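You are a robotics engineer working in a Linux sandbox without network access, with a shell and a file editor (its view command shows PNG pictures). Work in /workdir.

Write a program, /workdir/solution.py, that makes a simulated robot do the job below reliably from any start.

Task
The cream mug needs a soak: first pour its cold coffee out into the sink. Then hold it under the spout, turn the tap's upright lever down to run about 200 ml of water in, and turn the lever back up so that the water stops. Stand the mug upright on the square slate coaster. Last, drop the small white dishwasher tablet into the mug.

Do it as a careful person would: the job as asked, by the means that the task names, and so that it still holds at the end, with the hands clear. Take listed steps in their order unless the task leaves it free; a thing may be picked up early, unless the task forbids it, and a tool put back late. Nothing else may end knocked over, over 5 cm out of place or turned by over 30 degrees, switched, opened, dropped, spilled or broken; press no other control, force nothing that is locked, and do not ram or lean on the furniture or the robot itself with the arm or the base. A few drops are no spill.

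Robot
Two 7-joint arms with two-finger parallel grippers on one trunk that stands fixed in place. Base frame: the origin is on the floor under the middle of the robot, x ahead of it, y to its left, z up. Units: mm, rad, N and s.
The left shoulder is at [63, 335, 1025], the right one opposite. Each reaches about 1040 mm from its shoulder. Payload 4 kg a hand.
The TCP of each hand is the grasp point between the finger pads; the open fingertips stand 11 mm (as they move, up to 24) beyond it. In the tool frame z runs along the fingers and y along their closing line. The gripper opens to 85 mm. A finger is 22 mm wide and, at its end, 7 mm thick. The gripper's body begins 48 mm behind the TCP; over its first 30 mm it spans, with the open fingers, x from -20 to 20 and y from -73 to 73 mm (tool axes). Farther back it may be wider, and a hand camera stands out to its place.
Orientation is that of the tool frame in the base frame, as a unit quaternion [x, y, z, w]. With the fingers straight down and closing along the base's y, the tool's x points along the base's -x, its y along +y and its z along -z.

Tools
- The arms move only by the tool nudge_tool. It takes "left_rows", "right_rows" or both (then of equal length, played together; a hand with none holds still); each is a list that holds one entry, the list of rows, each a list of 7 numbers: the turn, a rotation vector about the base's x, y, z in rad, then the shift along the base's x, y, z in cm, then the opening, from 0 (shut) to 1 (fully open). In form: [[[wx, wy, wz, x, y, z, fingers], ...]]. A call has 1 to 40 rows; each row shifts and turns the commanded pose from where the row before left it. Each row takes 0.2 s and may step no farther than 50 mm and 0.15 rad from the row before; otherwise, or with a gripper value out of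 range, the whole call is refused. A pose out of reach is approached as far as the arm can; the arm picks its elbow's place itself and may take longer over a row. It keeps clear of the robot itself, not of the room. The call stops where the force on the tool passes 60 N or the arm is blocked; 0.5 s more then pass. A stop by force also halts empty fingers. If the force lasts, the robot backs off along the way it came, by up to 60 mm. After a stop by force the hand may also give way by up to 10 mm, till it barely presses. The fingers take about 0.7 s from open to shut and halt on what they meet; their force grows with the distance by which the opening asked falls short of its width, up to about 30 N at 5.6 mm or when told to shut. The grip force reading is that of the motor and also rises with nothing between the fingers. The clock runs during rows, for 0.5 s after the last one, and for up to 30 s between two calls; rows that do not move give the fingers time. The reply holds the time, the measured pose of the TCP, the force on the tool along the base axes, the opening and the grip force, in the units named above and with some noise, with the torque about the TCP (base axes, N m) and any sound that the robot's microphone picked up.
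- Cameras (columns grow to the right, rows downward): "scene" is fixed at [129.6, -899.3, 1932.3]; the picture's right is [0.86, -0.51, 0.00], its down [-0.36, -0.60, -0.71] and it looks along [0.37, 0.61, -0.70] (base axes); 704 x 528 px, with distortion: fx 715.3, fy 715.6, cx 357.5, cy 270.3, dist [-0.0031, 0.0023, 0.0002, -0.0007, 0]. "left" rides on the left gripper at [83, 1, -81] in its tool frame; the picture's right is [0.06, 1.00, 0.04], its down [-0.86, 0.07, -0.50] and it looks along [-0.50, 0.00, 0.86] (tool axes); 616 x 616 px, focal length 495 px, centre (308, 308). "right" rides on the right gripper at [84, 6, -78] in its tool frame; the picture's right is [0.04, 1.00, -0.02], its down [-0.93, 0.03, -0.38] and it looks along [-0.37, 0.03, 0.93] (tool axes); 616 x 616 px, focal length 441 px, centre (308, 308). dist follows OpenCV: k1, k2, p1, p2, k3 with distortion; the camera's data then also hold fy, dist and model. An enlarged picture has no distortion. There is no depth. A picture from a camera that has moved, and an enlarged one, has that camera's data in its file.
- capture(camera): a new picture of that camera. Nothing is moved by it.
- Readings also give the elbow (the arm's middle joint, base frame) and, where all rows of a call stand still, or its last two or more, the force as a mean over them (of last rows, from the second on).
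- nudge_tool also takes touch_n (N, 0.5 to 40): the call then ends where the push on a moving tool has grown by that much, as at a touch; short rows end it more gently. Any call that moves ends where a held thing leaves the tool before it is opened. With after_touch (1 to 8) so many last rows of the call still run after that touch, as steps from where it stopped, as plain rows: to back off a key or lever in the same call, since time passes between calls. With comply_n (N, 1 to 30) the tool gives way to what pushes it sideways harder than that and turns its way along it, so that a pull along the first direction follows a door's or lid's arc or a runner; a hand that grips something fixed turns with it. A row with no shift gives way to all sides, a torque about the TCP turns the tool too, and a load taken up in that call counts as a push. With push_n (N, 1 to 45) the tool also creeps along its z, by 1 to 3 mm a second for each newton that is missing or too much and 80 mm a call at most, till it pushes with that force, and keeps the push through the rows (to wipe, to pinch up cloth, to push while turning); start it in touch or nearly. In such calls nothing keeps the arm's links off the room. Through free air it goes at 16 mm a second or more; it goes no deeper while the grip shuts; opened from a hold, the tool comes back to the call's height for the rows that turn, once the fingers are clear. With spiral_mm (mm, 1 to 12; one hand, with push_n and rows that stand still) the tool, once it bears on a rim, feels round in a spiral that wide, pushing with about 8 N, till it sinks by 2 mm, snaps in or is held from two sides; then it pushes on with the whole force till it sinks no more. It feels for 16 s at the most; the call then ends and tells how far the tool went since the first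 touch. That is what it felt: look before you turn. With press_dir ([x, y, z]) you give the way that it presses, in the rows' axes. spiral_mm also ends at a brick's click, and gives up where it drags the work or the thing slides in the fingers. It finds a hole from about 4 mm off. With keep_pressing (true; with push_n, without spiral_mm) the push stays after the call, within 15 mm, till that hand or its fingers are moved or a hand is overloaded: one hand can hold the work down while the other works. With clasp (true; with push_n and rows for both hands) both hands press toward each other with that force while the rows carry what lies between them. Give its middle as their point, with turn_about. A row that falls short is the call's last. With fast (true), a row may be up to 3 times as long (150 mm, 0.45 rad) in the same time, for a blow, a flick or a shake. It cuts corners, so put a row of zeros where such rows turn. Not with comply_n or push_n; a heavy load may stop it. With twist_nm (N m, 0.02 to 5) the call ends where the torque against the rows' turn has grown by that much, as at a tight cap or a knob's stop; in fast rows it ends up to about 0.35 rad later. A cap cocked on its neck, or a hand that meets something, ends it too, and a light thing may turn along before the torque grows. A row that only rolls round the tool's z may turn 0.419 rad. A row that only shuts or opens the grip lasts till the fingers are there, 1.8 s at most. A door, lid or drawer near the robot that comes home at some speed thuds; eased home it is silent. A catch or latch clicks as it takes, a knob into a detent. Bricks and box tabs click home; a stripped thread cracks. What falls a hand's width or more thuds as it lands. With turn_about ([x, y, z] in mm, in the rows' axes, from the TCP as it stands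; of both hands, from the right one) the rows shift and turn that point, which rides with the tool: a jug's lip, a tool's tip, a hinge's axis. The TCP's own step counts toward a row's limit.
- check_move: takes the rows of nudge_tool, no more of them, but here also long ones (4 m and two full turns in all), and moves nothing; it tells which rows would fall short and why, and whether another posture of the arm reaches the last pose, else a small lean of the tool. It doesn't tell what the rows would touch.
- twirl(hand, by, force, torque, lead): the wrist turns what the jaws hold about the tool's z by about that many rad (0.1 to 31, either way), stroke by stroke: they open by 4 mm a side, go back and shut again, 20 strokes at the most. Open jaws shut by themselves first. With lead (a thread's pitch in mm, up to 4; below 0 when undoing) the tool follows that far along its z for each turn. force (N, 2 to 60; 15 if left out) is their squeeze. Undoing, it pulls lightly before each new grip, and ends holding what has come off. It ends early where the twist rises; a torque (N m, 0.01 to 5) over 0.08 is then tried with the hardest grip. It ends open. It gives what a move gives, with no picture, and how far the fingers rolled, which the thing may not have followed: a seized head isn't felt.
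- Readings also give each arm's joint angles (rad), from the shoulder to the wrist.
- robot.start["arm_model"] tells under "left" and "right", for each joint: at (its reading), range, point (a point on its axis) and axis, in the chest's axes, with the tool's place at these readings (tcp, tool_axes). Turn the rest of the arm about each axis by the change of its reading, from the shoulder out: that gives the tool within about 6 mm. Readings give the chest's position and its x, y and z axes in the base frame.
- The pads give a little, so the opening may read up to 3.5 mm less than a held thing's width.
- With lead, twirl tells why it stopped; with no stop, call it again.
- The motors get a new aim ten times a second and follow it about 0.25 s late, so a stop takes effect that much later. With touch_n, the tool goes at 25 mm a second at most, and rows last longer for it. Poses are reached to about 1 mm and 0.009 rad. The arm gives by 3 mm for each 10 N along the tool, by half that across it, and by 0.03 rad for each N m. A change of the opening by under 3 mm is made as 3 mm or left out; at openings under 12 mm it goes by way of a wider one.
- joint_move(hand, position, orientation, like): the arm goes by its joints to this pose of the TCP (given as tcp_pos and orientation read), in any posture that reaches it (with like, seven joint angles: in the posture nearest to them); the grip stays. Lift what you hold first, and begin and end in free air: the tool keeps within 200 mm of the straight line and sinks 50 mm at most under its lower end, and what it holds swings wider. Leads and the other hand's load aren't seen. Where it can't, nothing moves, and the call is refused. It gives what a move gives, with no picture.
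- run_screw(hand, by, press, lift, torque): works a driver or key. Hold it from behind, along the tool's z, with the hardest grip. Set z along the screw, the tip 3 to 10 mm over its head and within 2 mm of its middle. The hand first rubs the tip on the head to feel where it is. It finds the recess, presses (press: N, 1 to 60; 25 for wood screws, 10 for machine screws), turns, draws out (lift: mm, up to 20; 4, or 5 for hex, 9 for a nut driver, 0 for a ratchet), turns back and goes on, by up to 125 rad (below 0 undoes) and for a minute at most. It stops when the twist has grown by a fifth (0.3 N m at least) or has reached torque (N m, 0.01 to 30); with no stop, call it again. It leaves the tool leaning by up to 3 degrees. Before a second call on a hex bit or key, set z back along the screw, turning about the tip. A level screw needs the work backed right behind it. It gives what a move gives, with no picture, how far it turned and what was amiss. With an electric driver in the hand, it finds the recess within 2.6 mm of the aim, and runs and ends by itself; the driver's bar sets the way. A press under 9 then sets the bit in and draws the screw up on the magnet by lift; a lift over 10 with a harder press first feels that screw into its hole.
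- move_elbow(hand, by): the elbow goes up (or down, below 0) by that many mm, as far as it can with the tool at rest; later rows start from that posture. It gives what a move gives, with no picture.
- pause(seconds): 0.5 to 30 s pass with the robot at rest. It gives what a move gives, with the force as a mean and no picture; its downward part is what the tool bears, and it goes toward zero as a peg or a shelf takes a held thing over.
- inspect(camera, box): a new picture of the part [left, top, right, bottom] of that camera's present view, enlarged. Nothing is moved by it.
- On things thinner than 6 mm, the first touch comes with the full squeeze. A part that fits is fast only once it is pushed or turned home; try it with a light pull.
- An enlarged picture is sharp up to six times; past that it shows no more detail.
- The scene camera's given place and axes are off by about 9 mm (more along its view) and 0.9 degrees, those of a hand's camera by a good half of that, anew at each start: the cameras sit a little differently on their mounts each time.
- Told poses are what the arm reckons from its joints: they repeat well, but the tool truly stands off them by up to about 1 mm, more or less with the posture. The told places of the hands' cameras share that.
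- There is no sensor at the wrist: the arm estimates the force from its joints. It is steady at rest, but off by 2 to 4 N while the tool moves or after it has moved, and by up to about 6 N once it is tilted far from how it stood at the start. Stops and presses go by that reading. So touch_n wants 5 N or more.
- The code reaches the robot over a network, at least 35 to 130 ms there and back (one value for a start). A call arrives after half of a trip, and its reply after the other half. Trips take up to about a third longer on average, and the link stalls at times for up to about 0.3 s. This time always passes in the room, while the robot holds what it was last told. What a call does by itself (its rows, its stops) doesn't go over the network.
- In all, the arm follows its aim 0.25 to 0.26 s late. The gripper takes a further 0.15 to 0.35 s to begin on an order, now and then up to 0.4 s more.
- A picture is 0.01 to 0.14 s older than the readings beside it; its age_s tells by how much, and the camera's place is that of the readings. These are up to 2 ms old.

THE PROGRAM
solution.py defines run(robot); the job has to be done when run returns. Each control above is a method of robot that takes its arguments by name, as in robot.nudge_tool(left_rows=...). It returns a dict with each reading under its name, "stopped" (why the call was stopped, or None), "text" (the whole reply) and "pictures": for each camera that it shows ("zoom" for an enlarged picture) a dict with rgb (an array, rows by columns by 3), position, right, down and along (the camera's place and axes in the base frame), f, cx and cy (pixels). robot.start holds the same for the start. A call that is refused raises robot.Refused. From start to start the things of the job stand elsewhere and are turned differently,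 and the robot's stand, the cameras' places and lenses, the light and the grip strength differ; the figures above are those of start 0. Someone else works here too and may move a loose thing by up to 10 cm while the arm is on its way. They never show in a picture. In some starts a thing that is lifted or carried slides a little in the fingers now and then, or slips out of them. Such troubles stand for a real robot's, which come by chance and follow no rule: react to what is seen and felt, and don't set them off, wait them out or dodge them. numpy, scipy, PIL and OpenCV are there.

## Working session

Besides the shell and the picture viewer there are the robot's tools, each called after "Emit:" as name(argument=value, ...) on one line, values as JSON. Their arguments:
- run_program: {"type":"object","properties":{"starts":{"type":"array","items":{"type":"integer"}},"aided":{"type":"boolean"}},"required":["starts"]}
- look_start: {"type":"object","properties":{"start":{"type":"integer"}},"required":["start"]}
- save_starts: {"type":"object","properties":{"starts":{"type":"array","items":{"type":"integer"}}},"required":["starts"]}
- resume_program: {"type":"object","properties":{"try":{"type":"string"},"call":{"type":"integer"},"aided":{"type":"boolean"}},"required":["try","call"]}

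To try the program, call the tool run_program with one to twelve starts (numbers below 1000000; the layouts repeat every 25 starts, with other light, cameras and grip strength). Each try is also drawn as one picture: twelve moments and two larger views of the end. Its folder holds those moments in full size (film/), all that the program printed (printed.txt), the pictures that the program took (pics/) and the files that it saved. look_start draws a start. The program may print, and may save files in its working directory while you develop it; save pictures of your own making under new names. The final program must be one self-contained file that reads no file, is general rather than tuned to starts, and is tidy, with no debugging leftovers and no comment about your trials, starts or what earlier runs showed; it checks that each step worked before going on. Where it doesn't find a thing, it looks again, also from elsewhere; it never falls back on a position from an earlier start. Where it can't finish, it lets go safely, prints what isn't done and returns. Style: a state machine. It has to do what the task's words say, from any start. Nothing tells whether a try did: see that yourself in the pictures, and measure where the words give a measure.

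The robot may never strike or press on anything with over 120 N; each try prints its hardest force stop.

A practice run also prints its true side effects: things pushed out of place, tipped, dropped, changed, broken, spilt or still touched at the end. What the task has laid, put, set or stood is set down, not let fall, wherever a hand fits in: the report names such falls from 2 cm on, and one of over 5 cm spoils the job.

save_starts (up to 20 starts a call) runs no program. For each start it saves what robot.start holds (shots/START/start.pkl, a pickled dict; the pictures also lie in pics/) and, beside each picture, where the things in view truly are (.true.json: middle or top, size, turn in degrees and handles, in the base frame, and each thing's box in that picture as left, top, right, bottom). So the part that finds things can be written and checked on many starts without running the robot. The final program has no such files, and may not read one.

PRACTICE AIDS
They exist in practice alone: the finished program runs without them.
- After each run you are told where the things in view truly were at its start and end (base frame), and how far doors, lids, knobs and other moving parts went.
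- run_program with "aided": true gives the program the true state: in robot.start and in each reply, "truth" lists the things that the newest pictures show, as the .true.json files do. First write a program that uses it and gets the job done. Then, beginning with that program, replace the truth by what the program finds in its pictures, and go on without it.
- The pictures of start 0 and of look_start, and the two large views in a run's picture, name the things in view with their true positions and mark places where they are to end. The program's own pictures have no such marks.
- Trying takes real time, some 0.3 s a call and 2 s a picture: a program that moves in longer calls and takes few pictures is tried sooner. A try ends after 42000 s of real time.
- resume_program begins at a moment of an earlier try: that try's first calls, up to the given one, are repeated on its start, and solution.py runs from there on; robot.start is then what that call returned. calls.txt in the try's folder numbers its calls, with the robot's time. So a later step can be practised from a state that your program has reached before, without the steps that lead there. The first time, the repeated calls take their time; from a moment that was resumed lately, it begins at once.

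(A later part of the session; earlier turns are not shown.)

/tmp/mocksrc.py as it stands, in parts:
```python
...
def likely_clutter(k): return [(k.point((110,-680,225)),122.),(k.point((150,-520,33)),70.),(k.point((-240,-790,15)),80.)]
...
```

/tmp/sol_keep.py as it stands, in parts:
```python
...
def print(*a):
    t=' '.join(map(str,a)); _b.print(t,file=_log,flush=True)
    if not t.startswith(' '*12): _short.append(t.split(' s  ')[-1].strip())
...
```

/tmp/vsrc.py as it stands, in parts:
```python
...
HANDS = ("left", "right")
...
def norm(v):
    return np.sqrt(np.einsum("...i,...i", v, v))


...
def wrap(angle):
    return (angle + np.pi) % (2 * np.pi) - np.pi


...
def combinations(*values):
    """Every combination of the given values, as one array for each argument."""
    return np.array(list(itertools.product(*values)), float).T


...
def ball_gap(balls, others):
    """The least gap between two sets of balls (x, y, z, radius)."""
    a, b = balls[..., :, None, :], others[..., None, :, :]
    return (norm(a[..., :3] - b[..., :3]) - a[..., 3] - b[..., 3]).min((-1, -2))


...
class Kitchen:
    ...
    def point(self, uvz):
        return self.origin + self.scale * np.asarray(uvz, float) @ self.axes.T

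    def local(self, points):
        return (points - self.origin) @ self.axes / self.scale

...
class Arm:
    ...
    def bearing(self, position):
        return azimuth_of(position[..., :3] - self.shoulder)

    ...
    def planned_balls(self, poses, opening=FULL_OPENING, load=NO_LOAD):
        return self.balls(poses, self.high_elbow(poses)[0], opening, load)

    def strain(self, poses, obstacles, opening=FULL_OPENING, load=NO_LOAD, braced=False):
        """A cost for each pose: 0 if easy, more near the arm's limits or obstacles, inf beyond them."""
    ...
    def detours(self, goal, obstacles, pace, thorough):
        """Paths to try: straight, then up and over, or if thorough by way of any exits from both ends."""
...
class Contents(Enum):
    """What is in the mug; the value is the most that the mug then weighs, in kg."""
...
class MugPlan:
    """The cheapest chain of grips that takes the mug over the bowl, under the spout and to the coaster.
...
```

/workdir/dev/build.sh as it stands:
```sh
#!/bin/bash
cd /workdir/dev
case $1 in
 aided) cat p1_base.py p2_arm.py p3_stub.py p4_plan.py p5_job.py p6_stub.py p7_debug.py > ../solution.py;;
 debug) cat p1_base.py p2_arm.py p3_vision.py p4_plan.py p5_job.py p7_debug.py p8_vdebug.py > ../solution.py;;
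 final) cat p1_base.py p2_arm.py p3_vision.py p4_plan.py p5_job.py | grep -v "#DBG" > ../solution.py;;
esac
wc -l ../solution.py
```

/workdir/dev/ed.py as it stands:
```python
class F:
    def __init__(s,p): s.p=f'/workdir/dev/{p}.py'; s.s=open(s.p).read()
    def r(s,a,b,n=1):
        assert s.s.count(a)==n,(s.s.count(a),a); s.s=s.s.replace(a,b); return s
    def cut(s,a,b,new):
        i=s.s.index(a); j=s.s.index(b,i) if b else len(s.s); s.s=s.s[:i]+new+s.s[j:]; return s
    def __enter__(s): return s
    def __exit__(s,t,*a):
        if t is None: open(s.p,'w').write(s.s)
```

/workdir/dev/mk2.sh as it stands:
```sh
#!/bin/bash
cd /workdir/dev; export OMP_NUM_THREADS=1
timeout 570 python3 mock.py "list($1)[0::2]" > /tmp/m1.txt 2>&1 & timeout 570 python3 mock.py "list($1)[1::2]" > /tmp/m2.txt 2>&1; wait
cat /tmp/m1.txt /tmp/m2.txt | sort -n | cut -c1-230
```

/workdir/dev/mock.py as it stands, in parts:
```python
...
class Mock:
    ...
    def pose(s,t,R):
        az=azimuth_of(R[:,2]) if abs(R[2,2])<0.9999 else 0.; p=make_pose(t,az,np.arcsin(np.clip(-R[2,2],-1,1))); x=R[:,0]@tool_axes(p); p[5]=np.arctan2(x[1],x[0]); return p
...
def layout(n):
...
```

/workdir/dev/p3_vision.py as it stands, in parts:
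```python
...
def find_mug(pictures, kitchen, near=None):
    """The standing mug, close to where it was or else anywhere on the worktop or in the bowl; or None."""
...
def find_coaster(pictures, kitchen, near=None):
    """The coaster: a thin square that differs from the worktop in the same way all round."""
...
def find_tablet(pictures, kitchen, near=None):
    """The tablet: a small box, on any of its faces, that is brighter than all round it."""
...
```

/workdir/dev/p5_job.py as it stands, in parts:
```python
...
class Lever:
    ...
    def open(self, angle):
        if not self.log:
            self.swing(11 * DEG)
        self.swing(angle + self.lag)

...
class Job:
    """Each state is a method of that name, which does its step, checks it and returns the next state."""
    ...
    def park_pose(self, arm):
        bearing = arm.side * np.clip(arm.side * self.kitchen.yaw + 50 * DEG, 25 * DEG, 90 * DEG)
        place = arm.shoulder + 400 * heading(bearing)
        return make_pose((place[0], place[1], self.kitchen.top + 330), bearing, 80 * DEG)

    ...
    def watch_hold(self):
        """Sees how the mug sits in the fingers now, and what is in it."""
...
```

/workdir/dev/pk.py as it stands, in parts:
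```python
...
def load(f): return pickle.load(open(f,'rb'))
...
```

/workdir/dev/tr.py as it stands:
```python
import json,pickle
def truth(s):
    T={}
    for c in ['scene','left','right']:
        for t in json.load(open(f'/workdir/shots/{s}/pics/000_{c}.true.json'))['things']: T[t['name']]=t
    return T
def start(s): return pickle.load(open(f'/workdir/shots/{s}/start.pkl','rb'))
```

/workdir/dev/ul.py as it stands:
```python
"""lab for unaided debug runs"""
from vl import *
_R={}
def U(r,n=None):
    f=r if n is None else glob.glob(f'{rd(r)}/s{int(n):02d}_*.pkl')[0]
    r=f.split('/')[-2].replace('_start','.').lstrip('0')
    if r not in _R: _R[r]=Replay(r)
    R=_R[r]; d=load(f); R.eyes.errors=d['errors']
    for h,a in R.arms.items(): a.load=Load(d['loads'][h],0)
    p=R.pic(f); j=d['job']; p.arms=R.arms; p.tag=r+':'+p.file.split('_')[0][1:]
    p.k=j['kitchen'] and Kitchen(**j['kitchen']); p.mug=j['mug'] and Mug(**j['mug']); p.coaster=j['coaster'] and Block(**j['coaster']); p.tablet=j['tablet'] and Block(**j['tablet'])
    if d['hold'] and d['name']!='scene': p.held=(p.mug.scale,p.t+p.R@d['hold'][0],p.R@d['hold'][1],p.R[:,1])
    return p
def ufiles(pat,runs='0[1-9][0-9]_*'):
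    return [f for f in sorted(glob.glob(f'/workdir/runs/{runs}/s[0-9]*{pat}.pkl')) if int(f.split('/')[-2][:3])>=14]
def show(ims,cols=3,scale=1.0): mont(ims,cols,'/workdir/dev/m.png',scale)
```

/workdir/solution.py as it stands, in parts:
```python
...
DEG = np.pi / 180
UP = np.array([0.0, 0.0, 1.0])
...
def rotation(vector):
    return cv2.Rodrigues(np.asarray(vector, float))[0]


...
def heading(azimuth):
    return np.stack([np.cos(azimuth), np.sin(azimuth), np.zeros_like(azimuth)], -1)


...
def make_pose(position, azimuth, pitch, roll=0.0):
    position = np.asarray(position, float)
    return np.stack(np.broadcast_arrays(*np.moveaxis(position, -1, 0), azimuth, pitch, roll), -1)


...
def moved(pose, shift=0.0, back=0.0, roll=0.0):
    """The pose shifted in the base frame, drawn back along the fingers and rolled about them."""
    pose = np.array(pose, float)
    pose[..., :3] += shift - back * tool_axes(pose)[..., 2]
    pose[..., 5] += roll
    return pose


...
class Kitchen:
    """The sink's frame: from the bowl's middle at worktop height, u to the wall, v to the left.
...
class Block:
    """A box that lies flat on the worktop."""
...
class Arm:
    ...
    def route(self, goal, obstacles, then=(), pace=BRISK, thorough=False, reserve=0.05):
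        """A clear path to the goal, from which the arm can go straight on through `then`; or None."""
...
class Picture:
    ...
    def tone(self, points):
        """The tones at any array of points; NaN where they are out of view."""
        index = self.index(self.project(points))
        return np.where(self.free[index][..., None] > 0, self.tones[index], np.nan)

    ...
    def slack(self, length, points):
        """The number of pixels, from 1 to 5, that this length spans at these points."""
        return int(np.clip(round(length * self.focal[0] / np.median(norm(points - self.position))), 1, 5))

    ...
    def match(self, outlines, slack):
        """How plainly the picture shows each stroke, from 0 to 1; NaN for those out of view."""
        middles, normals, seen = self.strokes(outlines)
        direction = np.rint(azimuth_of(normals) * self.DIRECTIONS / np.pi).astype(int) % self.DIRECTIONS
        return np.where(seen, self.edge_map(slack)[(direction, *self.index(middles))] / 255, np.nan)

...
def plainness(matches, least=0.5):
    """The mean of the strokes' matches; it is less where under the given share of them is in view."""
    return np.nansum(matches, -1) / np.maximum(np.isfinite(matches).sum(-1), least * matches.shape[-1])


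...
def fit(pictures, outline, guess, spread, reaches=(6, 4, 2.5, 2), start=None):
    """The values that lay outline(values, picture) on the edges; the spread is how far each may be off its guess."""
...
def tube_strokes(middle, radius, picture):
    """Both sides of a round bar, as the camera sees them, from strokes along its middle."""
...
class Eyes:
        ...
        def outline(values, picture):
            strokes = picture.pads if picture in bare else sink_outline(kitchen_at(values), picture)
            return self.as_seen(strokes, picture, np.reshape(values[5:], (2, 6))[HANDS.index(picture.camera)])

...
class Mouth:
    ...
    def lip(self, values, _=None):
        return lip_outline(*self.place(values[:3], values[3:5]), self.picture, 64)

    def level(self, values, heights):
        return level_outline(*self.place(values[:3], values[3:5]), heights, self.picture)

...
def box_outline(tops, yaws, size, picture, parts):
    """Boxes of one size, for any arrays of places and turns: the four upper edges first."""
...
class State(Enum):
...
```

```bash
cd /workdir/dev && python3 - <<'EOF'
from ed import F
with F('p2_arm') as f:
    f.r('''        pose = make_pose(self.shoulder + self.UPPER * (np.sin(lean) * heading(bearing) + np.cos(lean) * UP), bearing, pitch)
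        return moved(pose, back=-self.FORE - self.HAND)
''','''        elbow = self.shoulder + self.UPPER * (np.sin(lean) * heading(bearing) + np.cos(lean) * UP)
        return moved(make_pose(elbow, bearing, pitch), back=-self.FORE - self.HAND)
''')
    f.r('''        shifts = length[:, None] * (heading(pose[3] + np.pi + turn) * np.cos(rise)[:, None] + UP * np.sin(rise)[:, None])
''','''        shifts = length[:, None] * (UP * np.sin(rise)[:, None] - heading(pose[3] + turn) * np.cos(rise)[:, None])
''')
with F('p3_vision') as f:
    f.r('''    grid = np.stack(np.meshgrid(np.arange(200, 1400, cell), np.arange(-800, 800, cell), Kitchen.HEIGHT, indexing="ij"), -1)
''','''    ahead, aside = np.arange(200, 1400, cell), np.arange(-800, 800, cell)
    grid = np.stack(np.meshgrid(ahead, aside, Kitchen.HEIGHT, indexing="ij"), -1)
''')
    f.r('''        lines = [ndimage.uniform_filter1d(np.nan_to_num(picture.match(
            (grid + np.outer((-3, 3), np.eye(3)[axis])) @ rotation(UP * yaw).T, 2), nan=0.2), 50, axis) for axis in (0, 1)]
''','''        edges = [picture.match((grid + np.outer((-3, 3), way)) @ rotation(UP * yaw).T, 2) for way in np.eye(3)[:2]]
        lines = [ndimage.uniform_filter1d(np.nan_to_num(edges[axis], nan=0.2), 50, axis) for axis in (0, 1)]
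''')
    f.r('''        fits = [fit(pictures + bare, outline''','''        def score(values):
            return sum(plainness(p.match(outline(values, p), 1), 0.3) for p in pictures + bare)

        fits = [fit(pictures + bare, outline''')
    f.r('''        values = max(fits, key=lambda values: sum(plainness(p.match(outline(values, p), 1), 0.3) for p in pictures + bare))
''','''        values = max(fits, key=score)
''')
    f.r('''    """A mug's mouth in a picture. Its `values` are a shift and two tilts from where it is thought to be, and a level."""''',
        '''    """A mug's mouth in a picture. `values` are a shift and two tilts from where it is thought to be, and a level."""''')
    f.r('''        values = fit([self.picture], lambda values, _: np.concatenate([self.lip(values), self.level(values, values[5])]),
''','''        values = fit([self.picture], lambda values, _: np.vstack([self.lip(values), self.level(values, values[5])]),
''')
    f.r('''        box = Block(values[:3], values[3], size)
        yield box, np.array([p.match(box_outline(box.top, box.yaw, size, p, 8), p.slack(0.9, box.top)) for p in pictures])
''','''        top, yaw = values[:3], values[3]
        matches = [p.match(box_outline(top, yaw, size, p, 8), p.slack(0.9, top)) for p in pictures]
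        yield Block(top, yaw, size), np.array(matches)
''')
    f.r('''        inner, outer = ([p.tone(feet[..., None, :] + 12 * UP + radius * ring)[..., 0] for p in pictures] for radius in (7, 36))
''','''        inner, outer = ([p.tone(feet[..., None, :] + 12 * UP + radius * ring)[..., 0] for p in pictures]
                        for radius in (7, 36))
''')
    f.r('''        scores = scores + np.nan_to_num(np.minimum(np.clip(body - base, -1, 1), 3 * (worktop - base) + 0.3) - 0.4).mean(-1)
''','''        likeness = np.minimum(np.clip(body - base, -1, 1), 3 * (worktop - base) + 0.3)
        scores = scores + np.nan_to_num(likeness - 0.4).mean(-1)
''')
    f.r('''    inner, outer = (np.mean([plainness(p.match(tube_strokes(rods, radius, p), 2)) for p in pictures for radius in radii], 0)
''','''    inner, outer = (np.mean([plainness(p.match(tube_strokes(rods, r, p), 2)) for p in pictures for r in radii], 0)
''')
with F('p5_job') as f:
    f.r('''        goals = [pose] + [make_pose(np.append((arm.shoulder + radius * heading(bearing))[:2], pose[2]), arm.pose[3], pitch)
                          for radius in (430, 520, 600) for pitch in (arm.pose[4], 50 * DEG, 25 * DEG)]
        paths = (arm.route(goal, self.obstacles(arm), thorough=thorough) for goal in goals for thorough in (False, True))
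''','''        goals = [pose] + [make_pose(np.append(arm.shoulder[:2], pose[2]) + reach * heading(bearing), arm.pose[3], pitch)
                          for reach in (430, 520, 600) for pitch in (arm.pose[4], 50 * DEG, 25 * DEG)]
        obstacles = self.obstacles(arm)
        paths = (arm.route(goal, obstacles, thorough=thorough) for goal in goals for thorough in (False, True))
''')
    f.r('''    """Each state is a method of that name, which does its step, checks it and returns the next state."""''',
        '''    """Each state has a method, which does its step, checks it and returns the next state."""''')
    f.r('''        state = State.SURVEY
        try:
''','''        steps = {
            State.SURVEY: self.survey,
            State.PICK_MUG: self.pick_mug,
            State.CARRY_MUG: self.carry_mug,
            State.POUR: self.pour,
            State.FILL: self.fill,
            State.FILL_STANDING: self.fill_standing,
            State.SET_DOWN: self.set_down,
            State.CHECK_MUG: self.check_mug,
            State.PICK_TABLET: self.pick_tablet,
            State.DROP_TABLET: self.drop_tablet,
            State.RECOVER: self.recover,
        }
        state = State.SURVEY
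        try:
''')
    f.r("state = getattr(self, state.name.lower())()","state = steps[state]()")
EOF
./build.sh final && awk 'length>120{print FNR": "length": "$0}' ../solution.py; ./build.sh debug; cat mock.py; cat p3_stub.py
```

```text
2529 ../solution.py
2594 ../solution.py
"""Kinematic stand-in for the robot, to test the planner on many layouts."""
import sys,io,contextlib,time as _t,copy
src=''.join(open(f'/workdir/dev/{p}.py').read() for p in ['p1_base','p2_arm','p3_stub','p4_plan','p5_job','p6_stub','p7_debug'])
open('/tmp/mocksrc.py','w').write(src); exec(compile(src,'/tmp/mocksrc.py','exec'))
Lever.hand_pose=lambda s,aim,angle:lever_pose(s.kitchen,s.grip,aim,angle)
from tr import truth,start
time.sleep=lambda s:TRUE["robot"].rep(s)
class Mock:
    MOCK=1
    class Refused(Exception): pass
    def __init__(s,st,T):
        s.T=T; s.t=0; TRUE.clear(); TRUE.update(T); s.k=true_kitchen()
        T['tap lever']={'name':'tap lever','now':0,'handles':[s.k.point(Kitchen.LEVER_GRIP)]}
        s.start=dict(st,truth=list(T.values())); L=Link(s); s.A={h:Arm(L,h) for h in HANDS}
        s.q={h:np.array(st[h+'_joint angles']) for h in HANDS}; s.w={h:85. for h in HANDS}; s.held={h:None for h in HANDS}; s.water=0; s.mingap=99; s.short=0; s.picks=0; s.lv=None; s.jm=0; s.br=0; s.M=0
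    def rep(s,dt):
        s.t+=dt; s.water+=dt*1.7*s.T['tap lever']['now']; d={'stopped':None,'time_s':round(s.t,1),'truth':list(s.T.values())}
        for h in HANDS:
            t,R,P,_=s.A[h].forward(s.q[h]); F=[0,0,-s.water/102]
            d.update({h+'_tcp_pos':t,h+'_orientation':Rotation.from_matrix(R).as_quat(),h+'_joint angles':s.q[h],h+'_elbow':P[3],h+'_opening':s.w[h],h+'_wrist_force':F,h+'_mean force':F})
        return d
    def pose(s,t,R):
        az=azimuth_of(R[:,2]) if abs(R[2,2])<0.9999 else 0.; p=make_pose(t,az,np.arcsin(np.clip(-R[2,2],-1,1))); x=R[:,0]@tool_axes(p); p[5]=np.arctan2(x[1],x[0]); return p
    def capture(s,camera): return dict(s.rep(0.1),pictures={})
    def pause(s,seconds): return s.rep(seconds+0.5)
    def move_elbow(s,hand,by):
        a=s.A[hand]; t,R,P,A=a.forward(s.q[hand]); p=s.pose(t,R); z0=P[3][2]; s.br+=by<0
        for i in range(60):
            t,R,P,A=a.forward(s.q[hand]); n=np.linalg.svd(np.vstack([np.cross(A,t-P).T,300*A.T]))[2][-1]
            c=[a.inverse(s.q[hand]+0.05*g*n,p) for g in(1,-1)]; c=max(c,key=lambda c:c[1][2]*by)
            if (c[1][2]-P[3][2])*np.sign(by)<=0.05 or c[2]>1 or abs(P[3][2]-z0)>abs(by): break
            s.q[hand]=c[0]
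        return s.rep(2)
    def joint_move(s,hand,position,orientation,like):
        s.jm+=1
        s.q[hand],_,e=s.A[hand].inverse(np.array(like),s.pose(np.array(position),Rotation.from_quat(orientation).as_matrix())); assert e<2; return s.rep(8)
    def nudge_tool(s,left_rows=None,right_rows=None,**k):
        h='left' if left_rows else 'right'; rows=np.array((left_rows or right_rows)[0]); a=s.A[h]
        assert len(rows)<=40 and norm(rows[:,:3]).max()<=0.15 and norm(rows[:,3:6]).max()<=5,(len(rows),norm(rows[:,:3]).max(),norm(rows[:,3:6]).max())
        t,R,_,_=a.forward(s.q[h]); o=HANDS[1-HANDS.index(h)]; to,Ro,Po,_=s.A[o].forward(s.q[o]); ob=Obstacles(s.k,likely_clutter(s.k)[:1],s.A[o].balls(s.pose(to,Ro),Po[3],s.w[o],a.load))
        for r in rows:
            t=t+10*r[3:6]; R=rotation(r[:3])@R; p=s.pose(t,R); s.q[h],el,e=a.inverse(s.q[h],p); s.short=max(s.short,e)
            s.M=max(s.M,a.moment(p,el,a.load.mass)); g=ob.gap(a.balls(p,el,s.w[h],a.load))
            if g<min(s.mingap,0): print('            GAP',g)
            s.mingap=min(s.mingap,g); H=s.held[h]
            if r[6]*85>s.w[h]: s.held[h]=None; s.w[h]=r[6]*85
            elif H=='lever':
                d=(t-s.lv)@s.k.axes; s.T['tap lever']['now']=max(0,np.arctan2(-d[0],d[2]+93)/DEG)
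            elif H:
                m=s.T[H[0]]; c=t+R@H[1]; m['centre']=c; m['yaw']=azimuth_of(R@H[2])/DEG; m['foot_top_z']=[round(c[2]-m['size'][2]/2),round(c[2]+m['size'][2]/2)]
                if H[0]=='mug' and abs(p[5])>1.5 and p[4]<1.2: s.water=0
                l=s.k.local(c); floor=s.k.top-(170*s.k.scale if abs(l[0])<185 and abs(l[1])<168 else 0)
                if 'touch_n' in k and m['foot_top_z'][0]<=floor: return dict(s.rep(0.5),stopped='touch')
            elif r[6]*85<s.w[h]:
                s.w[h]=r[6]*85
                for n,rad in(('dishwasher tablet',30),('mug',45)):
                    m=s.T[n]
                    if r[6]==0 and norm(np.array(m['centre'])-t)<rad:
                        s.held[h]=(n,(m['centre']-t)@R,heading(m['yaw']*DEG)@R); s.picks+=1
                        s.w[h]=m['size'][1] if n=='mug' or abs(s.held[h][2][1])<0.5 else m['size'][0]
                if r[6]==0 and norm(t-s.k.point(Kitchen.LEVER_GRIP))<20: s.held[h]='lever'; s.w[h]=11.; s.lv=t
            s.rep(0.2)
        return s.rep(0.5)
def layout(n):
    st=start(n%25); T=copy.deepcopy(truth(n%25))
    if n<25: return st,T
    rng=np.random.default_rng(n); TRUE.update(T); k=true_kitchen()
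    rob=k.local(np.zeros(3))*k.scale+rng.uniform(-1,1,3)*[12,40,0]; yaw=k.yaw+rng.uniform(-4,4)*DEG
    o=-rotation(UP*yaw)@rob; T['sink bowl']['centre']=[o[0],o[1],0]; T['sink bowl']['yaw']=yaw/DEG-90; k=true_kitchen(); P=[]
    for name,lo,hi,far in(('mug',(-270,-600),(30,-260),950),('slate coaster',(-150,-520),(235,-280),980),('dishwasher tablet',(-295,-700),(95,-250),900)):
        while 1:
            p=k.point([*rng.uniform(lo,hi),0])
            if all(norm(p-q)>115 for q in P) and all(norm(p[:2]-t[:2])>r+40 for t,r in likely_clutter(k)) and min(norm(p[:2]-[60,y]) for y in(330,-330))<far: break
        P.append(p); T[name]['centre'][:2]=p[:2]; T[name]['yaw']=rng.uniform(-180,180)
    return st,T
if __name__=='__main__':
    ns=eval(sys.argv[1])
    import signal
    def _alarm(*a): signal.alarm(1); raise TimeoutError()
    signal.signal(signal.SIGALRM,_alarm)
    for n in ns:
        st,T=layout(n); m=Mock(st,T); buf=io.StringIO(); t0=_t.time(); signal.alarm(50)
        if len(ns)==1: print({n:m.k.local(np.array(T[n]['centre'])).round() for n in ('mug','slate coaster','dishwasher tablet')},T['mug']['yaw']-m.k.yaw/DEG, m.k.local(np.zeros(3)),m.k.yaw/DEG)
        try:
            with contextlib.redirect_stdout(buf): run(m)
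        except Exception as e:
            if len(ns)==1: raise
            print(n,'EXC',repr(e)[:100]); continue
        finally:
            signal.alarm(0)
            if len(ns)==1: print(buf.getvalue())
        o=buf.getvalue().split('\n'); why=[o[i-1].strip() for i,l in enumerate(o) if 'RECOVER' in l]
        lv=[l.split('lever: ')[1].split(' #')[0]+l.split(']')[1].split('err')[0] for l in o if 'to the lever:' in l][:1]
        print(n,f'yaw {m.k.yaw/DEG:.0f} t {m.t:.0f} cpu {_t.time()-t0:.0f} picks {m.picks} jm {m.jm} br {m.br} M {m.M:.0f} gap {m.mingap:.0f} short {m.short:.0f} water {m.water:.0f}',*lv,'STAND' if any('FILL_ST' in l for l in o) else '',o[-2][:60],why[:2],flush=True)
TRUE={}
SINK_RIM=(0,0,205)
def note(*a): pass
@dataclass
class Mount:
    position: np.ndarray
    axes: np.ndarray
@dataclass
class Inside:
    rim: np.ndarray
    axis: np.ndarray
    volume: float = None
    is_dark: bool = False
class Pic:
    def without(s,*a): return s
class Eyes:
    def __init__(s,link,arms):
        s.link=link; s.arms=arms; s.mounts={}; TRUE.clear(); TRUE['robot']=link.robot
        for h,a in arms.items():
            c=link.readings['pictures'][h]
            s.mounts[h]=Mount((c['position']-a.tcp)@a.axes,a.axes.T@np.c_[c['right'],c['down'],c['along']])
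        for t in link.readings['truth']: TRUE[t['name']]=t
    def snap(s,name):
        for t in s.link.call('capture',camera=name)['truth']: TRUE[t['name']]=t
        return Pic()
    def measure_kitchen(s,pictures,k): return k
    def align_scene(s,*a): pass
def true_kitchen():
    k=TRUE['sink bowl']; return Kitchen(np.array([*k['centre'][:2],k['foot_top_z'][1]]),(k['yaw']+90)*DEG,(k['size'][0]+k['size'][1])/727)
def find_sink(p): return true_kitchen()
def post_bodies(*a): return []
def mug_bodies(*a): return []
def likely_clutter(k): return [(k.point((110,-680,225)),122.),(k.point((150,-520,33)),70.),(k.point((-240,-790,15)),80.)]
def find_clutter(p,k): return likely_clutter(k)
def find_mug(p,k,near=None):
    m=TRUE['mug']; a=m['yaw']*DEG; c=np.array(m['centre'])-heading(a)*(m['size'][0]-m['size'][1])/2
    return Mug(np.array([c[0],c[1],m['foot_top_z'][0]]),a,k.scale)
def _block(n):
    m=TRUE.get(n); return m and Block(np.array([*m['centre'][:2],m['foot_top_z'][1]]),m['yaw']*DEG,np.array(m['size']))
def find_coaster(p,k,near=None): return _block('slate coaster')
def find_tablet(p,k,near=None): return _block('dishwasher tablet')
def look_into_standing(p,m): return look_into_held(p,1,m.rim)
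def look_into_held(p,scale,rim,axis=UP,across=None): return Inside(rim,axis,TRUE['robot'].water)
def holds_tablet(*a): return True
def lever_turn(*a): return TRUE['tap lever']['now']*DEG
def find_lever(p,k,most): return np.zeros(3),min(most,TRUE['tap lever']['now']*DEG)
```

```bash
cd /workdir/dev && sed -i 's/signal.alarm(50)/signal.alarm(120)/' mock.py; export OMP_NUM_THREADS=1; (python3 mock.py "list(range(200,320))[0::2]" > /tmp/m1.txt 2>&1 & python3 mock.py "list(range(200,320))[1::2]" > /tmp/m2.txt 2>&1; wait); cat /tmp/m1.txt /tmp/m2.txt | wc -l; cat /tmp/m1.txt /tmp/m2.txt | sort -n | grep -v "The job is done. \[\]" | cut -c1-250
```

```text
Still running in the background as job /tmp/bash_jobs.1000/8fcc4332113c (pid 10051).
```

```bash
cat /tmp/bash_jobs.1000/8fcc4332113c/stdout; cat /tmp/m1.txt /tmp/m2.txt | awk '{for(i=1;i<=NF;i++) if($i=="gap" && $(i+1)<4) print}' | cut -c1-200
```

```text
120
206 yaw 42 t 59 cpu 10 picks 0 jm 3 br 0 M 2157 gap 99 short 0 water 0  Not done: pouring the mug out; running the water in; standin ['found no clear way to the mug', 'found no clear way to the mug']
215 yaw 9 t 304 cpu 9 picks 2 jm 5 br 0 M 2605 gap 27 short 0 water 0 STAND Not done: running the water in; standing the mug on the coas ['neither hand reaches the lever', 'neither hand reaches the lever']
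216 yaw 42 t 62 cpu 11 picks 0 jm 3 br 0 M 2093 gap 84 short 0 water 0  Not done: pouring the mug out; running the water in; standin ['found no clear way to the mug', 'found no clear way to the mug']
228 yaw 4 t 52 cpu 19 picks 0 jm 2 br 0 M 1421 gap 99 short 0 water 0  Not done: pouring the mug out; running the water in; standin ['found no clear way to the mug', 'found no clear way to the mug']
249 yaw 39 t 61 cpu 10 picks 0 jm 3 br 0 M 2166 gap 79 short 0 water 0  Not done: pouring the mug out; running the water in; standin ['found no clear way to the mug', 'found no clear way to the mug']
253 yaw 8 t 289 cpu 5 picks 1 jm 6 br 0 M 2644 gap 30 short 1 water 0 STAND Not done: running the water in; standing the mug on the coas ['neither hand reaches the lever', 'neither hand reaches the lever']
256 yaw 43 t 48 cpu 9 picks 0 jm 2 br 0 M 2233 gap 96 short 0 water 0  Not done: pouring the mug out; running the water in; standin ['found no clear way to the mug', 'found no clear way to the mug']
257 yaw 51 t 51 cpu 9 picks 0 jm 2 br 0 M 2130 gap 40 short 0 water 0  Not done: pouring the mug out; running the water in; standin ['found no clear way to the mug', 'found no clear way to the mug']
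265 yaw 8 t 283 cpu 11 picks 2 jm 4 br 0 M 2719 gap 15 short 0 water 0 STAND Not done: running the water in; standing the mug on the coas ['neither hand reaches the lever', 'neither hand reaches the lever']
273 yaw 55 t 292 cpu 15 picks 3 jm 5 br 0 M 2442 gap 3 short 2 water 204 left az 43 pitch 5  STAND The job is done. ['found no clear way over the mug']
276 yaw 2 t 59 cpu 21 picks 0 jm 3 br 0 M 1166 gap 99 short 0 water 0  Not done: pouring the mug out; running the water in; standin ['found no clear way to the mug', 'found no clear way to the mug']
278 yaw 7 t 44 cpu 13 picks 0 jm 2 br 0 M 1133 gap 99 short 0 water 0  Not done: pouring the mug out; running the water in; standin ['found no clear way to the mug', 'found no clear way to the mug']
218 yaw 6 t 269 cpu 13 picks 3 jm 4 br 1 M 3211 gap -0 short 0 water 182 right az 37 pitch 0   The job is done. []
298 yaw 55 t 284 cpu 15 picks 3 jm 5 br 0 M 2524 gap -7 short 0 water 204 left az 43 pitch 5  STAND The job is done. []
223 yaw 50 t 287 cpu 18 picks 3 jm 5 br 1 M 2413 gap -78 short 0 water 204 left az 43 pitch 5  STAND The job is done. []
225 yaw -1 t 275 cpu 12 picks 3 jm 4 br 1 M 3109 gap 2 short 0 water 183 right az 43 pitch 0   The job is done. []
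273 yaw 55 t 292 cpu 15 picks 3 jm 5 br 0 M 2442 gap 3 short 2 water 204 left az 43 pitch 5  STAND The job is done. ['found no clear way over the mug']
```

```bash
cd /workdir/dev && cat > w1.py <<'EOF'
from mock import *
for n in eval(sys.argv[1]):
    st,T=layout(n); m=Mock(st,T); J=Job(m); k=J.kitchen=m.k; J.clutter=likely_clutter(k)
    J.mug=find_mug(0,k); J.coaster=find_coaster(0,k); J.tablet=find_tablet(0,k)
    P=MugPlan(J.arms,J.mug,J.coaster,J.obstacles(without=[J.mug])); h=int(np.argmin(np.abs(wrap(P.TURNS-J.mug.handle))))
    d=lambda p:[round(float(norm((p-a.shoulder)[:2]))) for a in J.arms.values()]
    print(n,f'yaw {k.yaw/DEG:.0f} mug',k.local(J.mug.foot).round()[:2],d(J.mug.foot),'handle rel',[round(wrap(J.mug.handle-a.bearing(J.mug.foot))/DEG) for a in J.arms.values()],'coaster',k.local(J.coaster.top).round()[:2],d(J.coaster.top),'lever',d(k.point(Kitchen.LEVER_GRIP)),
      'take',P.take[Contents.SLOPS][:,0,h].min().round(1),'put',P.put[Contents.WATER][:,1].min().round(1),'levers',[len(P.levers[x][0]) for x in HANDS],'best',(P.take[Contents.SLOPS][:,0,h]+P.held[Contents.SLOPS]).min().round(1))
EOF
python3 w1.py "[206,215,216,228,249,253,256,257,265,276,278]"; python3 w1.py "range(25)"
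```

```text
206 yaw 42 mug [  -5. -583.] [915, 983] handle rel [140, 99] coaster [ 181. -369.] [884, 1136] lever [785, 1216] take inf put 0.5 levers [60, 0] best inf
215 yaw 9 mug [-130. -566.] [983, 651] handle rel [33, -9] coaster [  73. -310.] [928, 832] lever [947, 1039] take 0.1 put 0.0 levers [0, 0] best 25.4
216 yaw 42 mug [ -86. -263.] [687, 835] handle rel [31, -19] coaster [  29. -512.] [959, 1000] lever [800, 1158] take 0.0 put inf levers [60, 0] best inf
228 yaw 4 mug [ -60. -480.] [976, 678] handle rel [10, -32] coaster [ 227. -382.] [1120, 958] lever [975, 1016] take 0.1 put inf levers [0, 28] best inf
249 yaw 39 mug [   5. -301.] [816, 924] handle rel [-162, 154] coaster [ -18. -477.] [953, 945] lever [834, 1151] take 0.1 put inf levers [28, 0] best inf
253 yaw 8 mug [-279. -372.] [763, 482] handle rel [108, 49] coaster [ -30. -474.] [992, 737] lever [970, 1040] take 0.1 put 0.0 levers [0, 0] best 24.1
256 yaw 43 mug [-210. -470.] [751, 774] handle rel [-76, -128] coaster [ 219. -382.] [948, 1188] lever [799, 1215] take 0.1 put inf levers [60, 0] best inf
257 yaw 51 mug [  26. -498.] [962, 1077] handle rel [-173, 149] coaster [  97. -290.] [832, 1086] lever [798, 1209] take inf put 0.0 levers [60, 0] best inf
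265 yaw 8 mug [  -8. -536.] [1047, 771] handle rel [-123, -162] coaster [ -71. -333.] [853, 695] lever [967, 1047] take 0.2 put 0.0 levers [0, 0] best 24.7
276 yaw 2 mug [-244. -485.] [863, 493] handle rel [36, -14] coaster [ 217. -380.] [1108, 937] lever [983, 1011] take 0.0 put inf levers [0, 45] best inf
278 yaw 7 mug [-192. -286.] [710, 567] handle rel [128, 67] coaster [ 218. -303.] [1039, 968] lever [951, 1038] take 0.1 put inf levers [0, 1] best inf
0 yaw 1 mug [-237. -259.] [751, 476] handle rel [-13, -73] coaster [ -75. -343.] [916, 630] lever [1005, 967] take 0.0 put 0.1 levers [0, 60] best 2.6
1 yaw -1 mug [ -96. -273.] [846, 632] handle rel [-19, -69] coaster [ 178. -322.] [1086, 891] lever [1019, 991] take 0.0 put 1.2 levers [0, 60] best 3.9
2 yaw -2 mug [-179. -231.] [723, 520] handle rel [-43, -105] coaster [  -5. -458.] [1012, 678] lever [996, 972] take 0.0 put 0.0 levers [0, 60] best 2.5
3 yaw 6 mug [-123. -248.] [760, 636] handle rel [-22, -77] coaster [  49. -413.] [999, 795] lever [970, 1029] take 0.0 put 0.0 levers [0, 10] best 3.8
4 yaw 2 mug [-139. -530.] [966, 602] handle rel [130, 88] coaster [  81. -326.] [975, 808] lever [986, 1009] take 0.1 put 0.0 levers [0, 47] best 4.7
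5 yaw 40 mug [-178. -445.] [732, 752] handle rel [43, -10] coaster [  26. -280.] [717, 943] lever [779, 1176] take 0.0 put 0.0 levers [60, 0] best 22.6
6 yaw 43 mug [-210. -436.] [685, 765] handle rel [-140, 166] coaster [  13. -380.] [768, 983] lever [790, 1229] take 0.1 put 0.0 levers [60, 0] best 22.7
7 yaw 47 mug [-133. -581.] [967, 940] handle rel [-62, -102] coaster [  60. -298.] [816, 1033] lever [808, 1201] take 2.9 put 0.0 levers [60, 0] best 27.3
8 yaw 7 mug [-143. -272.] [783, 614] handle rel [-168, 137] coaster [-147. -528.] [982, 630] lever [974, 1019] take 0.1 put 0.1 levers [0, 21] best 5.4
9 yaw 43 mug [-281. -460.] [675, 706] handle rel [-7, -64] coaster [-100. -423.] [729, 882] lever [797, 1241] take 0.0 put 0.0 levers [60, 0] best 22.5
10 yaw -2 mug [ -61. -381.] [942, 617] handle rel [-101, -145] coaster [ 113. -351.] [1052, 794] lever [1009, 961] take 0.1 put 0.0 levers [0, 60] best 4.2
11 yaw 49 mug [ -52. -328.] [644, 916] handle rel [96, 50] coaster [ 169. -309.] [798, 1142] lever [743, 1227] take 0.1 put 0.0 levers [60, 0] best 22.8
12 yaw -38 mug [  13. -252.] [1062, 544] handle rel [-11, -42] coaster [  65. -483.] [1231, 627] lever [1208, 803] take 0.1 put 0.1 levers [0, 60] best 22.6
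13 yaw -5 mug [-196. -341.] [874, 480] handle rel [146, 98] coaster [ 214. -324.] [1161, 890] lever [1050, 941] take 0.2 put 0.8 levers [0, 60] best 5.0
14 yaw 1 mug [-213. -275.] [769, 501] handle rel [-56, -114] coaster [ -42. -412.] [984, 672] lever [1008, 982] take 0.1 put 0.0 levers [0, 60] best 2.7
15 yaw 6 mug [-250. -265.] [717, 506] handle rel [12, -50] coaster [  16. -442.] [1023, 771] lever [986, 1022] take 0.0 put 0.0 levers [0, 14] best 3.6
16 yaw 41 mug [-182. -478.] [825, 788] handle rel [146, 98] coaster [  19. -365.] [828, 956] lever [805, 1167] take 0.1 put 0.0 levers [60, 0] best 22.8
17 yaw 1 mug [-239. -350.] [774, 495] handle rel [85, 27] coaster [ 107. -450.] [1078, 830] lever [995, 1006] take 0.1 put 0.1 levers [0, 52] best 3.1
18 yaw 5 mug [ -90. -496.] [1014, 661] handle rel [-112, -152] coaster [ -32. -307.] [905, 697] lever [991, 1003] take 0.1 put 0.0 levers [0, 35] best 4.9
19 yaw 3 mug [-162. -440.] [926, 547] handle rel [133, 89] coaster [  39. -326.] [965, 730] lever [977, 951] take 0.1 put 0.0 levers [0, 60] best 4.3
20 yaw -7 mug [-126. -249.] [830, 548] handle rel [0, -53] coaster [  19. -388.] [1027, 682] lever [1040, 936] take 0.0 put 0.0 levers [0, 60] best 2.5
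21 yaw 5 mug [-166. -477.] [949, 578] handle rel [-152, 165] coaster [  -7. -389.] [975, 716] lever [977, 979] take 0.1 put 0.0 levers [0, 60] best 4.6
22 yaw 1 mug [-167. -553.] [998, 563] handle rel [-115, -154] coaster [ 149. -369.] [1065, 836] lever [982, 960] take 0.1 put 0.0 levers [0, 60] best 4.4
23 yaw 52 mug [-271. -439.] [400, 766] handle rel [68, 8] coaster [ 237. -346.] [774, 1272] lever [737, 1335] take 0.0 put 0.0 levers [60, 0] best 22.8
24 yaw 43 mug [-225. -354.] [697, 728] handle rel [173, 118] coaster [  44. -284.] [784, 987] lever [806, 1183] take 0.1 put 0.0 levers [60, 0] best 22.7
```

```bash
cd /workdir/dev && for n in 223 298 218; do python3 mock.py "[$n]" | grep -B4 -A2 GAP | cut -c1-190 | head -24; echo; done
```

```text
   0.0 s  SURVEY
            to a viewpoint: left #0/10 at [-193.   65.  313.] az -18 pitch 40 err 0.0 q [-1.6 -0.2  0.5  1.8 -0.8  1.4  1.6]
            to a viewpoint: left #0/10 at [-193.   65.  313.] az -18 pitch 40 err 0.0 q [-1.6 -0.2  0.5  1.8 -0.8  1.4  1.6]
            to a viewpoint: right #0/10 at [-265. -208.  312.] az 42 pitch 20 err 0.2 q [ 1.1  0.6  0.   1.1 -1.2  0.5  1.3]
            GAP -1.4007113777044253
            GAP -8.052506537484142
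            GAP -12.84902247107317
            GAP -19.61809768097921
            GAP -29.319135483899153
            GAP -39.40746546868048
            GAP -53.03381201488092
            GAP -65.64920927003098
            GAP -75.72965635556946
            GAP -77.53992454190248
            to a viewpoint: right #0/10 at [-332.  -42.  312.] az 12 pitch 20 err 0.0 q [ 2.2  0.9  1.3  1.  -0.6  0.5 -0.2]
            to a viewpoint: right #0/20 at [-250. -374.  299.] az 10 pitch 30 err 0.0 q [ 1.3  0.5  0.3  1.2 -0.3  0.4  0.2]

   0.0 s  SURVEY
            to a viewpoint: left #0/10 at [-139.   45.  345.] az -17 pitch 50 err 0.0 q [-1.7 -0.1  0.2  1.5 -0.6  1.4  1.2]
            to a viewpoint: left #0/10 at [-145.    5.  345.] az -2 pitch 50 err 0.0 q [-1.6 -0.3  0.   1.7 -0.5  1.2  0.8]
            to a viewpoint: right #0/10 at [-273. -196.  312.] az 40 pitch 20 err 0.2 q [ 1.2  0.6  0.   1.1 -1.1  0.5  1.3]
            GAP -6.856417655397863
            to a viewpoint: right #1/10 at [-314. -117.  312.] az 25 pitch 20 err 0.0 q [ 1.7  0.6  0.5  1.2 -0.9  0.2  0.7]
            to a viewpoint: right #0/20 at [-250. -365.  299.] az 8 pitch 30 err 0.1 q [ 1.5  0.6  0.8  1.1 -0.8  0.5  0.5]

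          the mug holds 182 ml
 185.4 s  CARRY_MUG
 185.5 s  SET_DOWN
            to stand the mug down: left #0/4 at [-105. -343.  124.] az -56 pitch 20 err 0.1 q [ 0.4  1.  -0.8  1.2  2.2  0.3 -1.6]
            GAP -0.23922126464708526
 221.1 s  CHECK_MUG
            to a viewpoint: left #0/20 at [-161. -268.  189.] az -51 pitch 40 err 0.2 q [ 0.4  0.7 -0.9  1.2  1.   0.7 -0.6]
```

```bash
cd /workdir/dev && python3 - <<'EOF'
from ed import F
with F('p2_arm') as f:
    f.r('''        for path in self.detours(goal, obstacles, pace, thorough):
''','''        if ball_gap(self.planned_balls(goal, self.opening, self.load), obstacles.balls) < 0:
            return None
        for path in self.detours(goal, obstacles, pace, thorough):
''')
with F('p4_plan') as f:
    f.r("combinations(np.arange(22, 57, 3) * DEG, np.arange(0, 46, 5) * DEG, (6, 11))","combinations(np.arange(13, 57, 3) * DEG, np.arange(0, 46, 5) * DEG, (6, 11, 16))")
    f.r('''             + (np.maximum(45 * DEG - slant, 0) / (18 * DEG)) ** 2 + 0.4 * pitch + 0.03 * (lead - 6))
''','''             + (np.maximum(45 * DEG - slant, 0) / (18 * DEG)) ** 2 + 0.4 * pitch + ((lead - 6) / 8) ** 4)
''')
with F('p5_job') as f:
    f.r('''    def park(self, arm):
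''','''    def obstacles_alone(self, arm):
        """The obstacles for this arm as they will be once the other one is parked."""
        other = self.other(arm)
        return replace(self.obstacles(), balls=other.planned_balls(self.park_pose(other)))

    def park(self, arm):
''')
    f.r('''                                           self.obstacles(), azimuth)]
''','''                                           self.obstacles_alone(self.arms[hand]), azimuth)]
''')
    f.r("np.minimum(arm.strain(poses, self.obstacles()), [9, 9, 9, 9, 5])","np.minimum(arm.strain(poses, self.obstacles(arm)), [9, 9, 9, 9, 5])")
EOF
grep -n "\.route(" p*.py; ./build.sh debug; ./mk2.sh "list(range(25))+[215,253,265,223,298,273,218,225]"
```

```text
p5_job.py:254:        paths = (arm.route(goal, obstacles, thorough=thorough) for goal in goals for thorough in (False, True))
p5_job.py:274:                path = arm.route(pose, self.obstacles(arm), pace=Arm.SMOOTH, thorough=True)
p5_job.py:304:                path = arm.route(goal, self.obstacles(arm), then, pace, False, reserve)
p5_job.py:306:                    path = arm.route(goal, self.obstacles(arm), then, pace, True, reserve)
2601 ../solution.py
0 yaw 1 t 251 cpu 11 picks 3 jm 4 br 0 M 3071 gap 27 short 0 water 184 right az 40 pitch 0   The job is done. []
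1 yaw -1 t 251 cpu 11 picks 3 jm 4 br 1 M 3204 gap 11 short 0 water 183 right az 40 pitch 0   The job is done. []
2 yaw -2 t 260 cpu 16 picks 3 jm 5 br 0 M 3072 gap 28 short 0 water 203 right az 43 pitch 0   The job is done. []
3 yaw 6 t 258 cpu 11 picks 3 jm 5 br 0 M 3269 gap 27 short 0 water 201 right az 28 pitch 0   The job is done. []
4 yaw 2 t 317 cpu 21 picks 4 jm 6 br 0 M 3245 gap 27 short 1 water 184 right az 37 pitch 0   The job is done. []
5 yaw 40 t 294 cpu 16 picks 3 jm 5 br 1 M 3205 gap 19 short 0 water 206 left az 40 pitch 0  STAND The job is done. []
6 yaw 43 t 268 cpu 7 picks 3 jm 3 br 0 M 2881 gap 27 short 0 water 206 left az 40 pitch 0  STAND The job is done. []
7 yaw 47 t 334 cpu 13 picks 4 jm 5 br 1 M 2953 gap 16 short 0 water 206 left az 31 pitch 0  STAND The job is done. []
8 yaw 7 t 293 cpu 19 picks 4 jm 6 br 0 M 3269 gap 27 short 0 water 184 right az 31 pitch 0   The job is done. []
9 yaw 43 t 266 cpu 7 picks 3 jm 3 br 0 M 2831 gap 24 short 0 water 206 left az 40 pitch 0  STAND The job is done. []
10 yaw -2 t 320 cpu 24 picks 4 jm 5 br 0 M 3027 gap 21 short 0 water 203 right az 43 pitch 0   The job is done. []
11 yaw 49 t 323 cpu 17 picks 3 jm 6 br 1 M 2853 gap 26 short 0 water 206 left az 43 pitch 0  STAND The job is done. []
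12 yaw -38 t 256 cpu 13 picks 3 jm 4 br 1 M 2329 gap 20 short 0 water 204 right az 43 pitch 0  STAND The job is done. []
13 yaw -5 t 317 cpu 18 picks 4 jm 4 br 1 M 3046 gap 5 short 0 water 203 right az 43 pitch 0   The job is done. []
14 yaw 1 t 275 cpu 15 picks 3 jm 7 br 0 M 3132 gap 27 short 0 water 198 right az 40 pitch 0   The job is done. []
15 yaw 6 t 248 cpu 10 picks 3 jm 4 br 0 M 3283 gap 27 short 0 water 195 right az 31 pitch 0   The job is done. []
16 yaw 41 t 297 cpu 12 picks 3 jm 5 br 1 M 2982 gap 24 short 0 water 205 left az 34 pitch 0  STAND The job is done. []
17 yaw 1 t 258 cpu 14 picks 3 jm 4 br 0 M 3243 gap 22 short 0 water 184 right az 37 pitch 0   The job is done. []
18 yaw 5 t 251 cpu 14 picks 3 jm 3 br 1 M 3203 gap 18 short 0 water 202 right az 34 pitch 0   The job is done. []
19 yaw 3 t 314 cpu 20 picks 4 jm 5 br 0 M 3098 gap 24 short 0 water 183 right az 43 pitch 0   The job is done. []
20 yaw -7 t 283 cpu 15 picks 3 jm 7 br 0 M 3038 gap 20 short 0 water 183 right az 46 pitch 0   The job is done. []
21 yaw 5 t 293 cpu 17 picks 4 jm 4 br 0 M 3118 gap 26 short 0 water 184 right az 40 pitch 0   The job is done. []
22 yaw 1 t 321 cpu 22 picks 4 jm 5 br 0 M 3016 gap 26 short 0 water 184 right az 43 pitch 0   The job is done. []
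23 yaw 52 t 293 cpu 10 picks 3 jm 5 br 0 M 2605 gap 22 short 0 water 204 left az 43 pitch 5  STAND The job is done. []
24 yaw 43 t 309 cpu 21 picks 3 jm 4 br 1 M 3125 gap 24 short 0 water 206 left az 34 pitch 0  STAND The job is done. []
215 yaw 9 t 209 cpu 7 picks 2 jm 3 br 0 M 3172 gap 21 short 0 water 191 left az 13 pitch 15   The job is done. []
218 yaw 6 t 270 cpu 13 picks 3 jm 4 br 1 M 3211 gap -0 short 0 water 182 right az 37 pitch 0   The job is done. []
223 yaw 50 t 272 cpu 17 picks 3 jm 5 br 1 M 2393 gap 25 short 0 water 204 left az 43 pitch 5  STAND The job is done. []
225 yaw -1 t 275 cpu 11 picks 3 jm 4 br 1 M 3109 gap 2 short 0 water 183 right az 43 pitch 0   The job is done. []
253 yaw 8 t 265 cpu 9 picks 3 jm 4 br 0 M 3275 gap 5 short 0 water 201 right az 22 pitch 0   The job is done. []
265 yaw 8 t 307 cpu 13 picks 4 jm 3 br 1 M 3190 gap 14 short 0 water 203 left az 13 pitch 0  STAND The job is done. []
273 yaw 55 t 290 cpu 14 picks 3 jm 5 br 0 M 2442 gap 21 short 2 water 204 left az 43 pitch 5  STAND The job is done. ['found no clear way over the mug']
298 yaw 55 t 281 cpu 14 picks 3 jm 5 br 0 M 2524 gap 22 short 0 water 204 left az 43 pitch 5  STAND The job is done. []
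```

```bash
cd /workdir/dev && python3 - <<'EOF'
from ed import F
with F('p4_plan') as f:
    f.r('''             + (np.maximum(45 * DEG - slant, 0) / (18 * DEG)) ** 2 + 0.4 * pitch + ((lead - 6) / 8) ** 4)
''','''             + (np.maximum(45 - slant / DEG, 0) / 18) ** 2 + (np.maximum(25 - slant / DEG, 0) / 4) ** 2
             + 0.4 * pitch + ((lead - 6) / 8) ** 4)
''')
EOF
./build.sh debug; python3 - <<'EOF'
import sys; sys.path.insert(0,'/workdir/dev')
from ul import *
import re
for d in sorted(glob.glob('/workdir/runs/02[2-6]*')):
    fs=sorted(glob.glob(d+'/s*_fill-watch_hold.pkl'),key=lambda f:int(f.split('/')[-1].split('_')[0][1:]))
    if len(fs)<3: continue
    F=[]
    for f in fs:
        x=load(f); F.append(x['state'][x['name']+'_wrist_force'][2])
    print(d[-12:],F,re.findall(r'holds (\d+)',open(d+'/log.txt').read()),'by weight',round((np.mean(F[:2])-np.mean(F[-2:]))/9.81*1000))
EOF
```

```text
2602 ../solution.py
022_start115 [-1.7, -1.7, -4.2, -4.7] ['0', '221'] by weight 280
022_start117 [-1.2, -1.5, -3.2, -2.7] ['0', '202'] by weight 163
022_start118 [-4.3, -4.8, -6.2, -6.1] ['0', '198'] by weight 163
022_start119 [-6.6, -3.5, -6.4, -6.7] ['0', '203'] by weight 153
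022_start120 [-5.0, -6.5, -8.0, -8.1] ['0', '206'] by weight 234
023_start113 [-1.6, -2.3, -4.0, -3.5] ['0', '204'] by weight 183
023_start121 [-3.8, -2.7, -5.6, -5.3] ['0', '204'] by weight 224
023_start122 [-4.1, -5.0, -6.6] ['0', '210'] by weight 127
024_start115 [-3.0, 0.4, -2.8, -2.1] ['0', '192'] by weight 117
024_start122 [-4.4, -5.5, -7.9, -8.1] ['0', '198'] by weight 311
024_start125 [-5.5, -5.6, -7.9, -7.8] ['0', '190'] by weight 234
024_start126 [-2.0, -0.5, -3.7, -3.9] ['0', '193', '193'] by weight 260
024_start127 [-1.5, -0.6, -0.2, -1.8] ['0', '207'] by weight -5
024_start128 [-0.1, 1.2, -1.2, -1.8] ['0', '195'] by weight 209
025_start129 [-4.3, -5.8, -7.2, -7.7] ['0', '202'] by weight 245
025_start133 [-1.7, -1.7, -4.4, -4.3] ['0', '191'] by weight 270
026_start135 [0.1, 0.6, -0.1, -1.1] ['0', '188'] by weight 97
026_start138 [-7.6, -6.8, -8.1, -7.9] ['0', '192'] by weight 82
026_start139 [-0.6, -1.3, -2.4, -1.9] ['0', '189'] by weight 122
026_start140 [-4.5, -6.1, -6.1, -6.6] ['0', '213'] by weight 107
```

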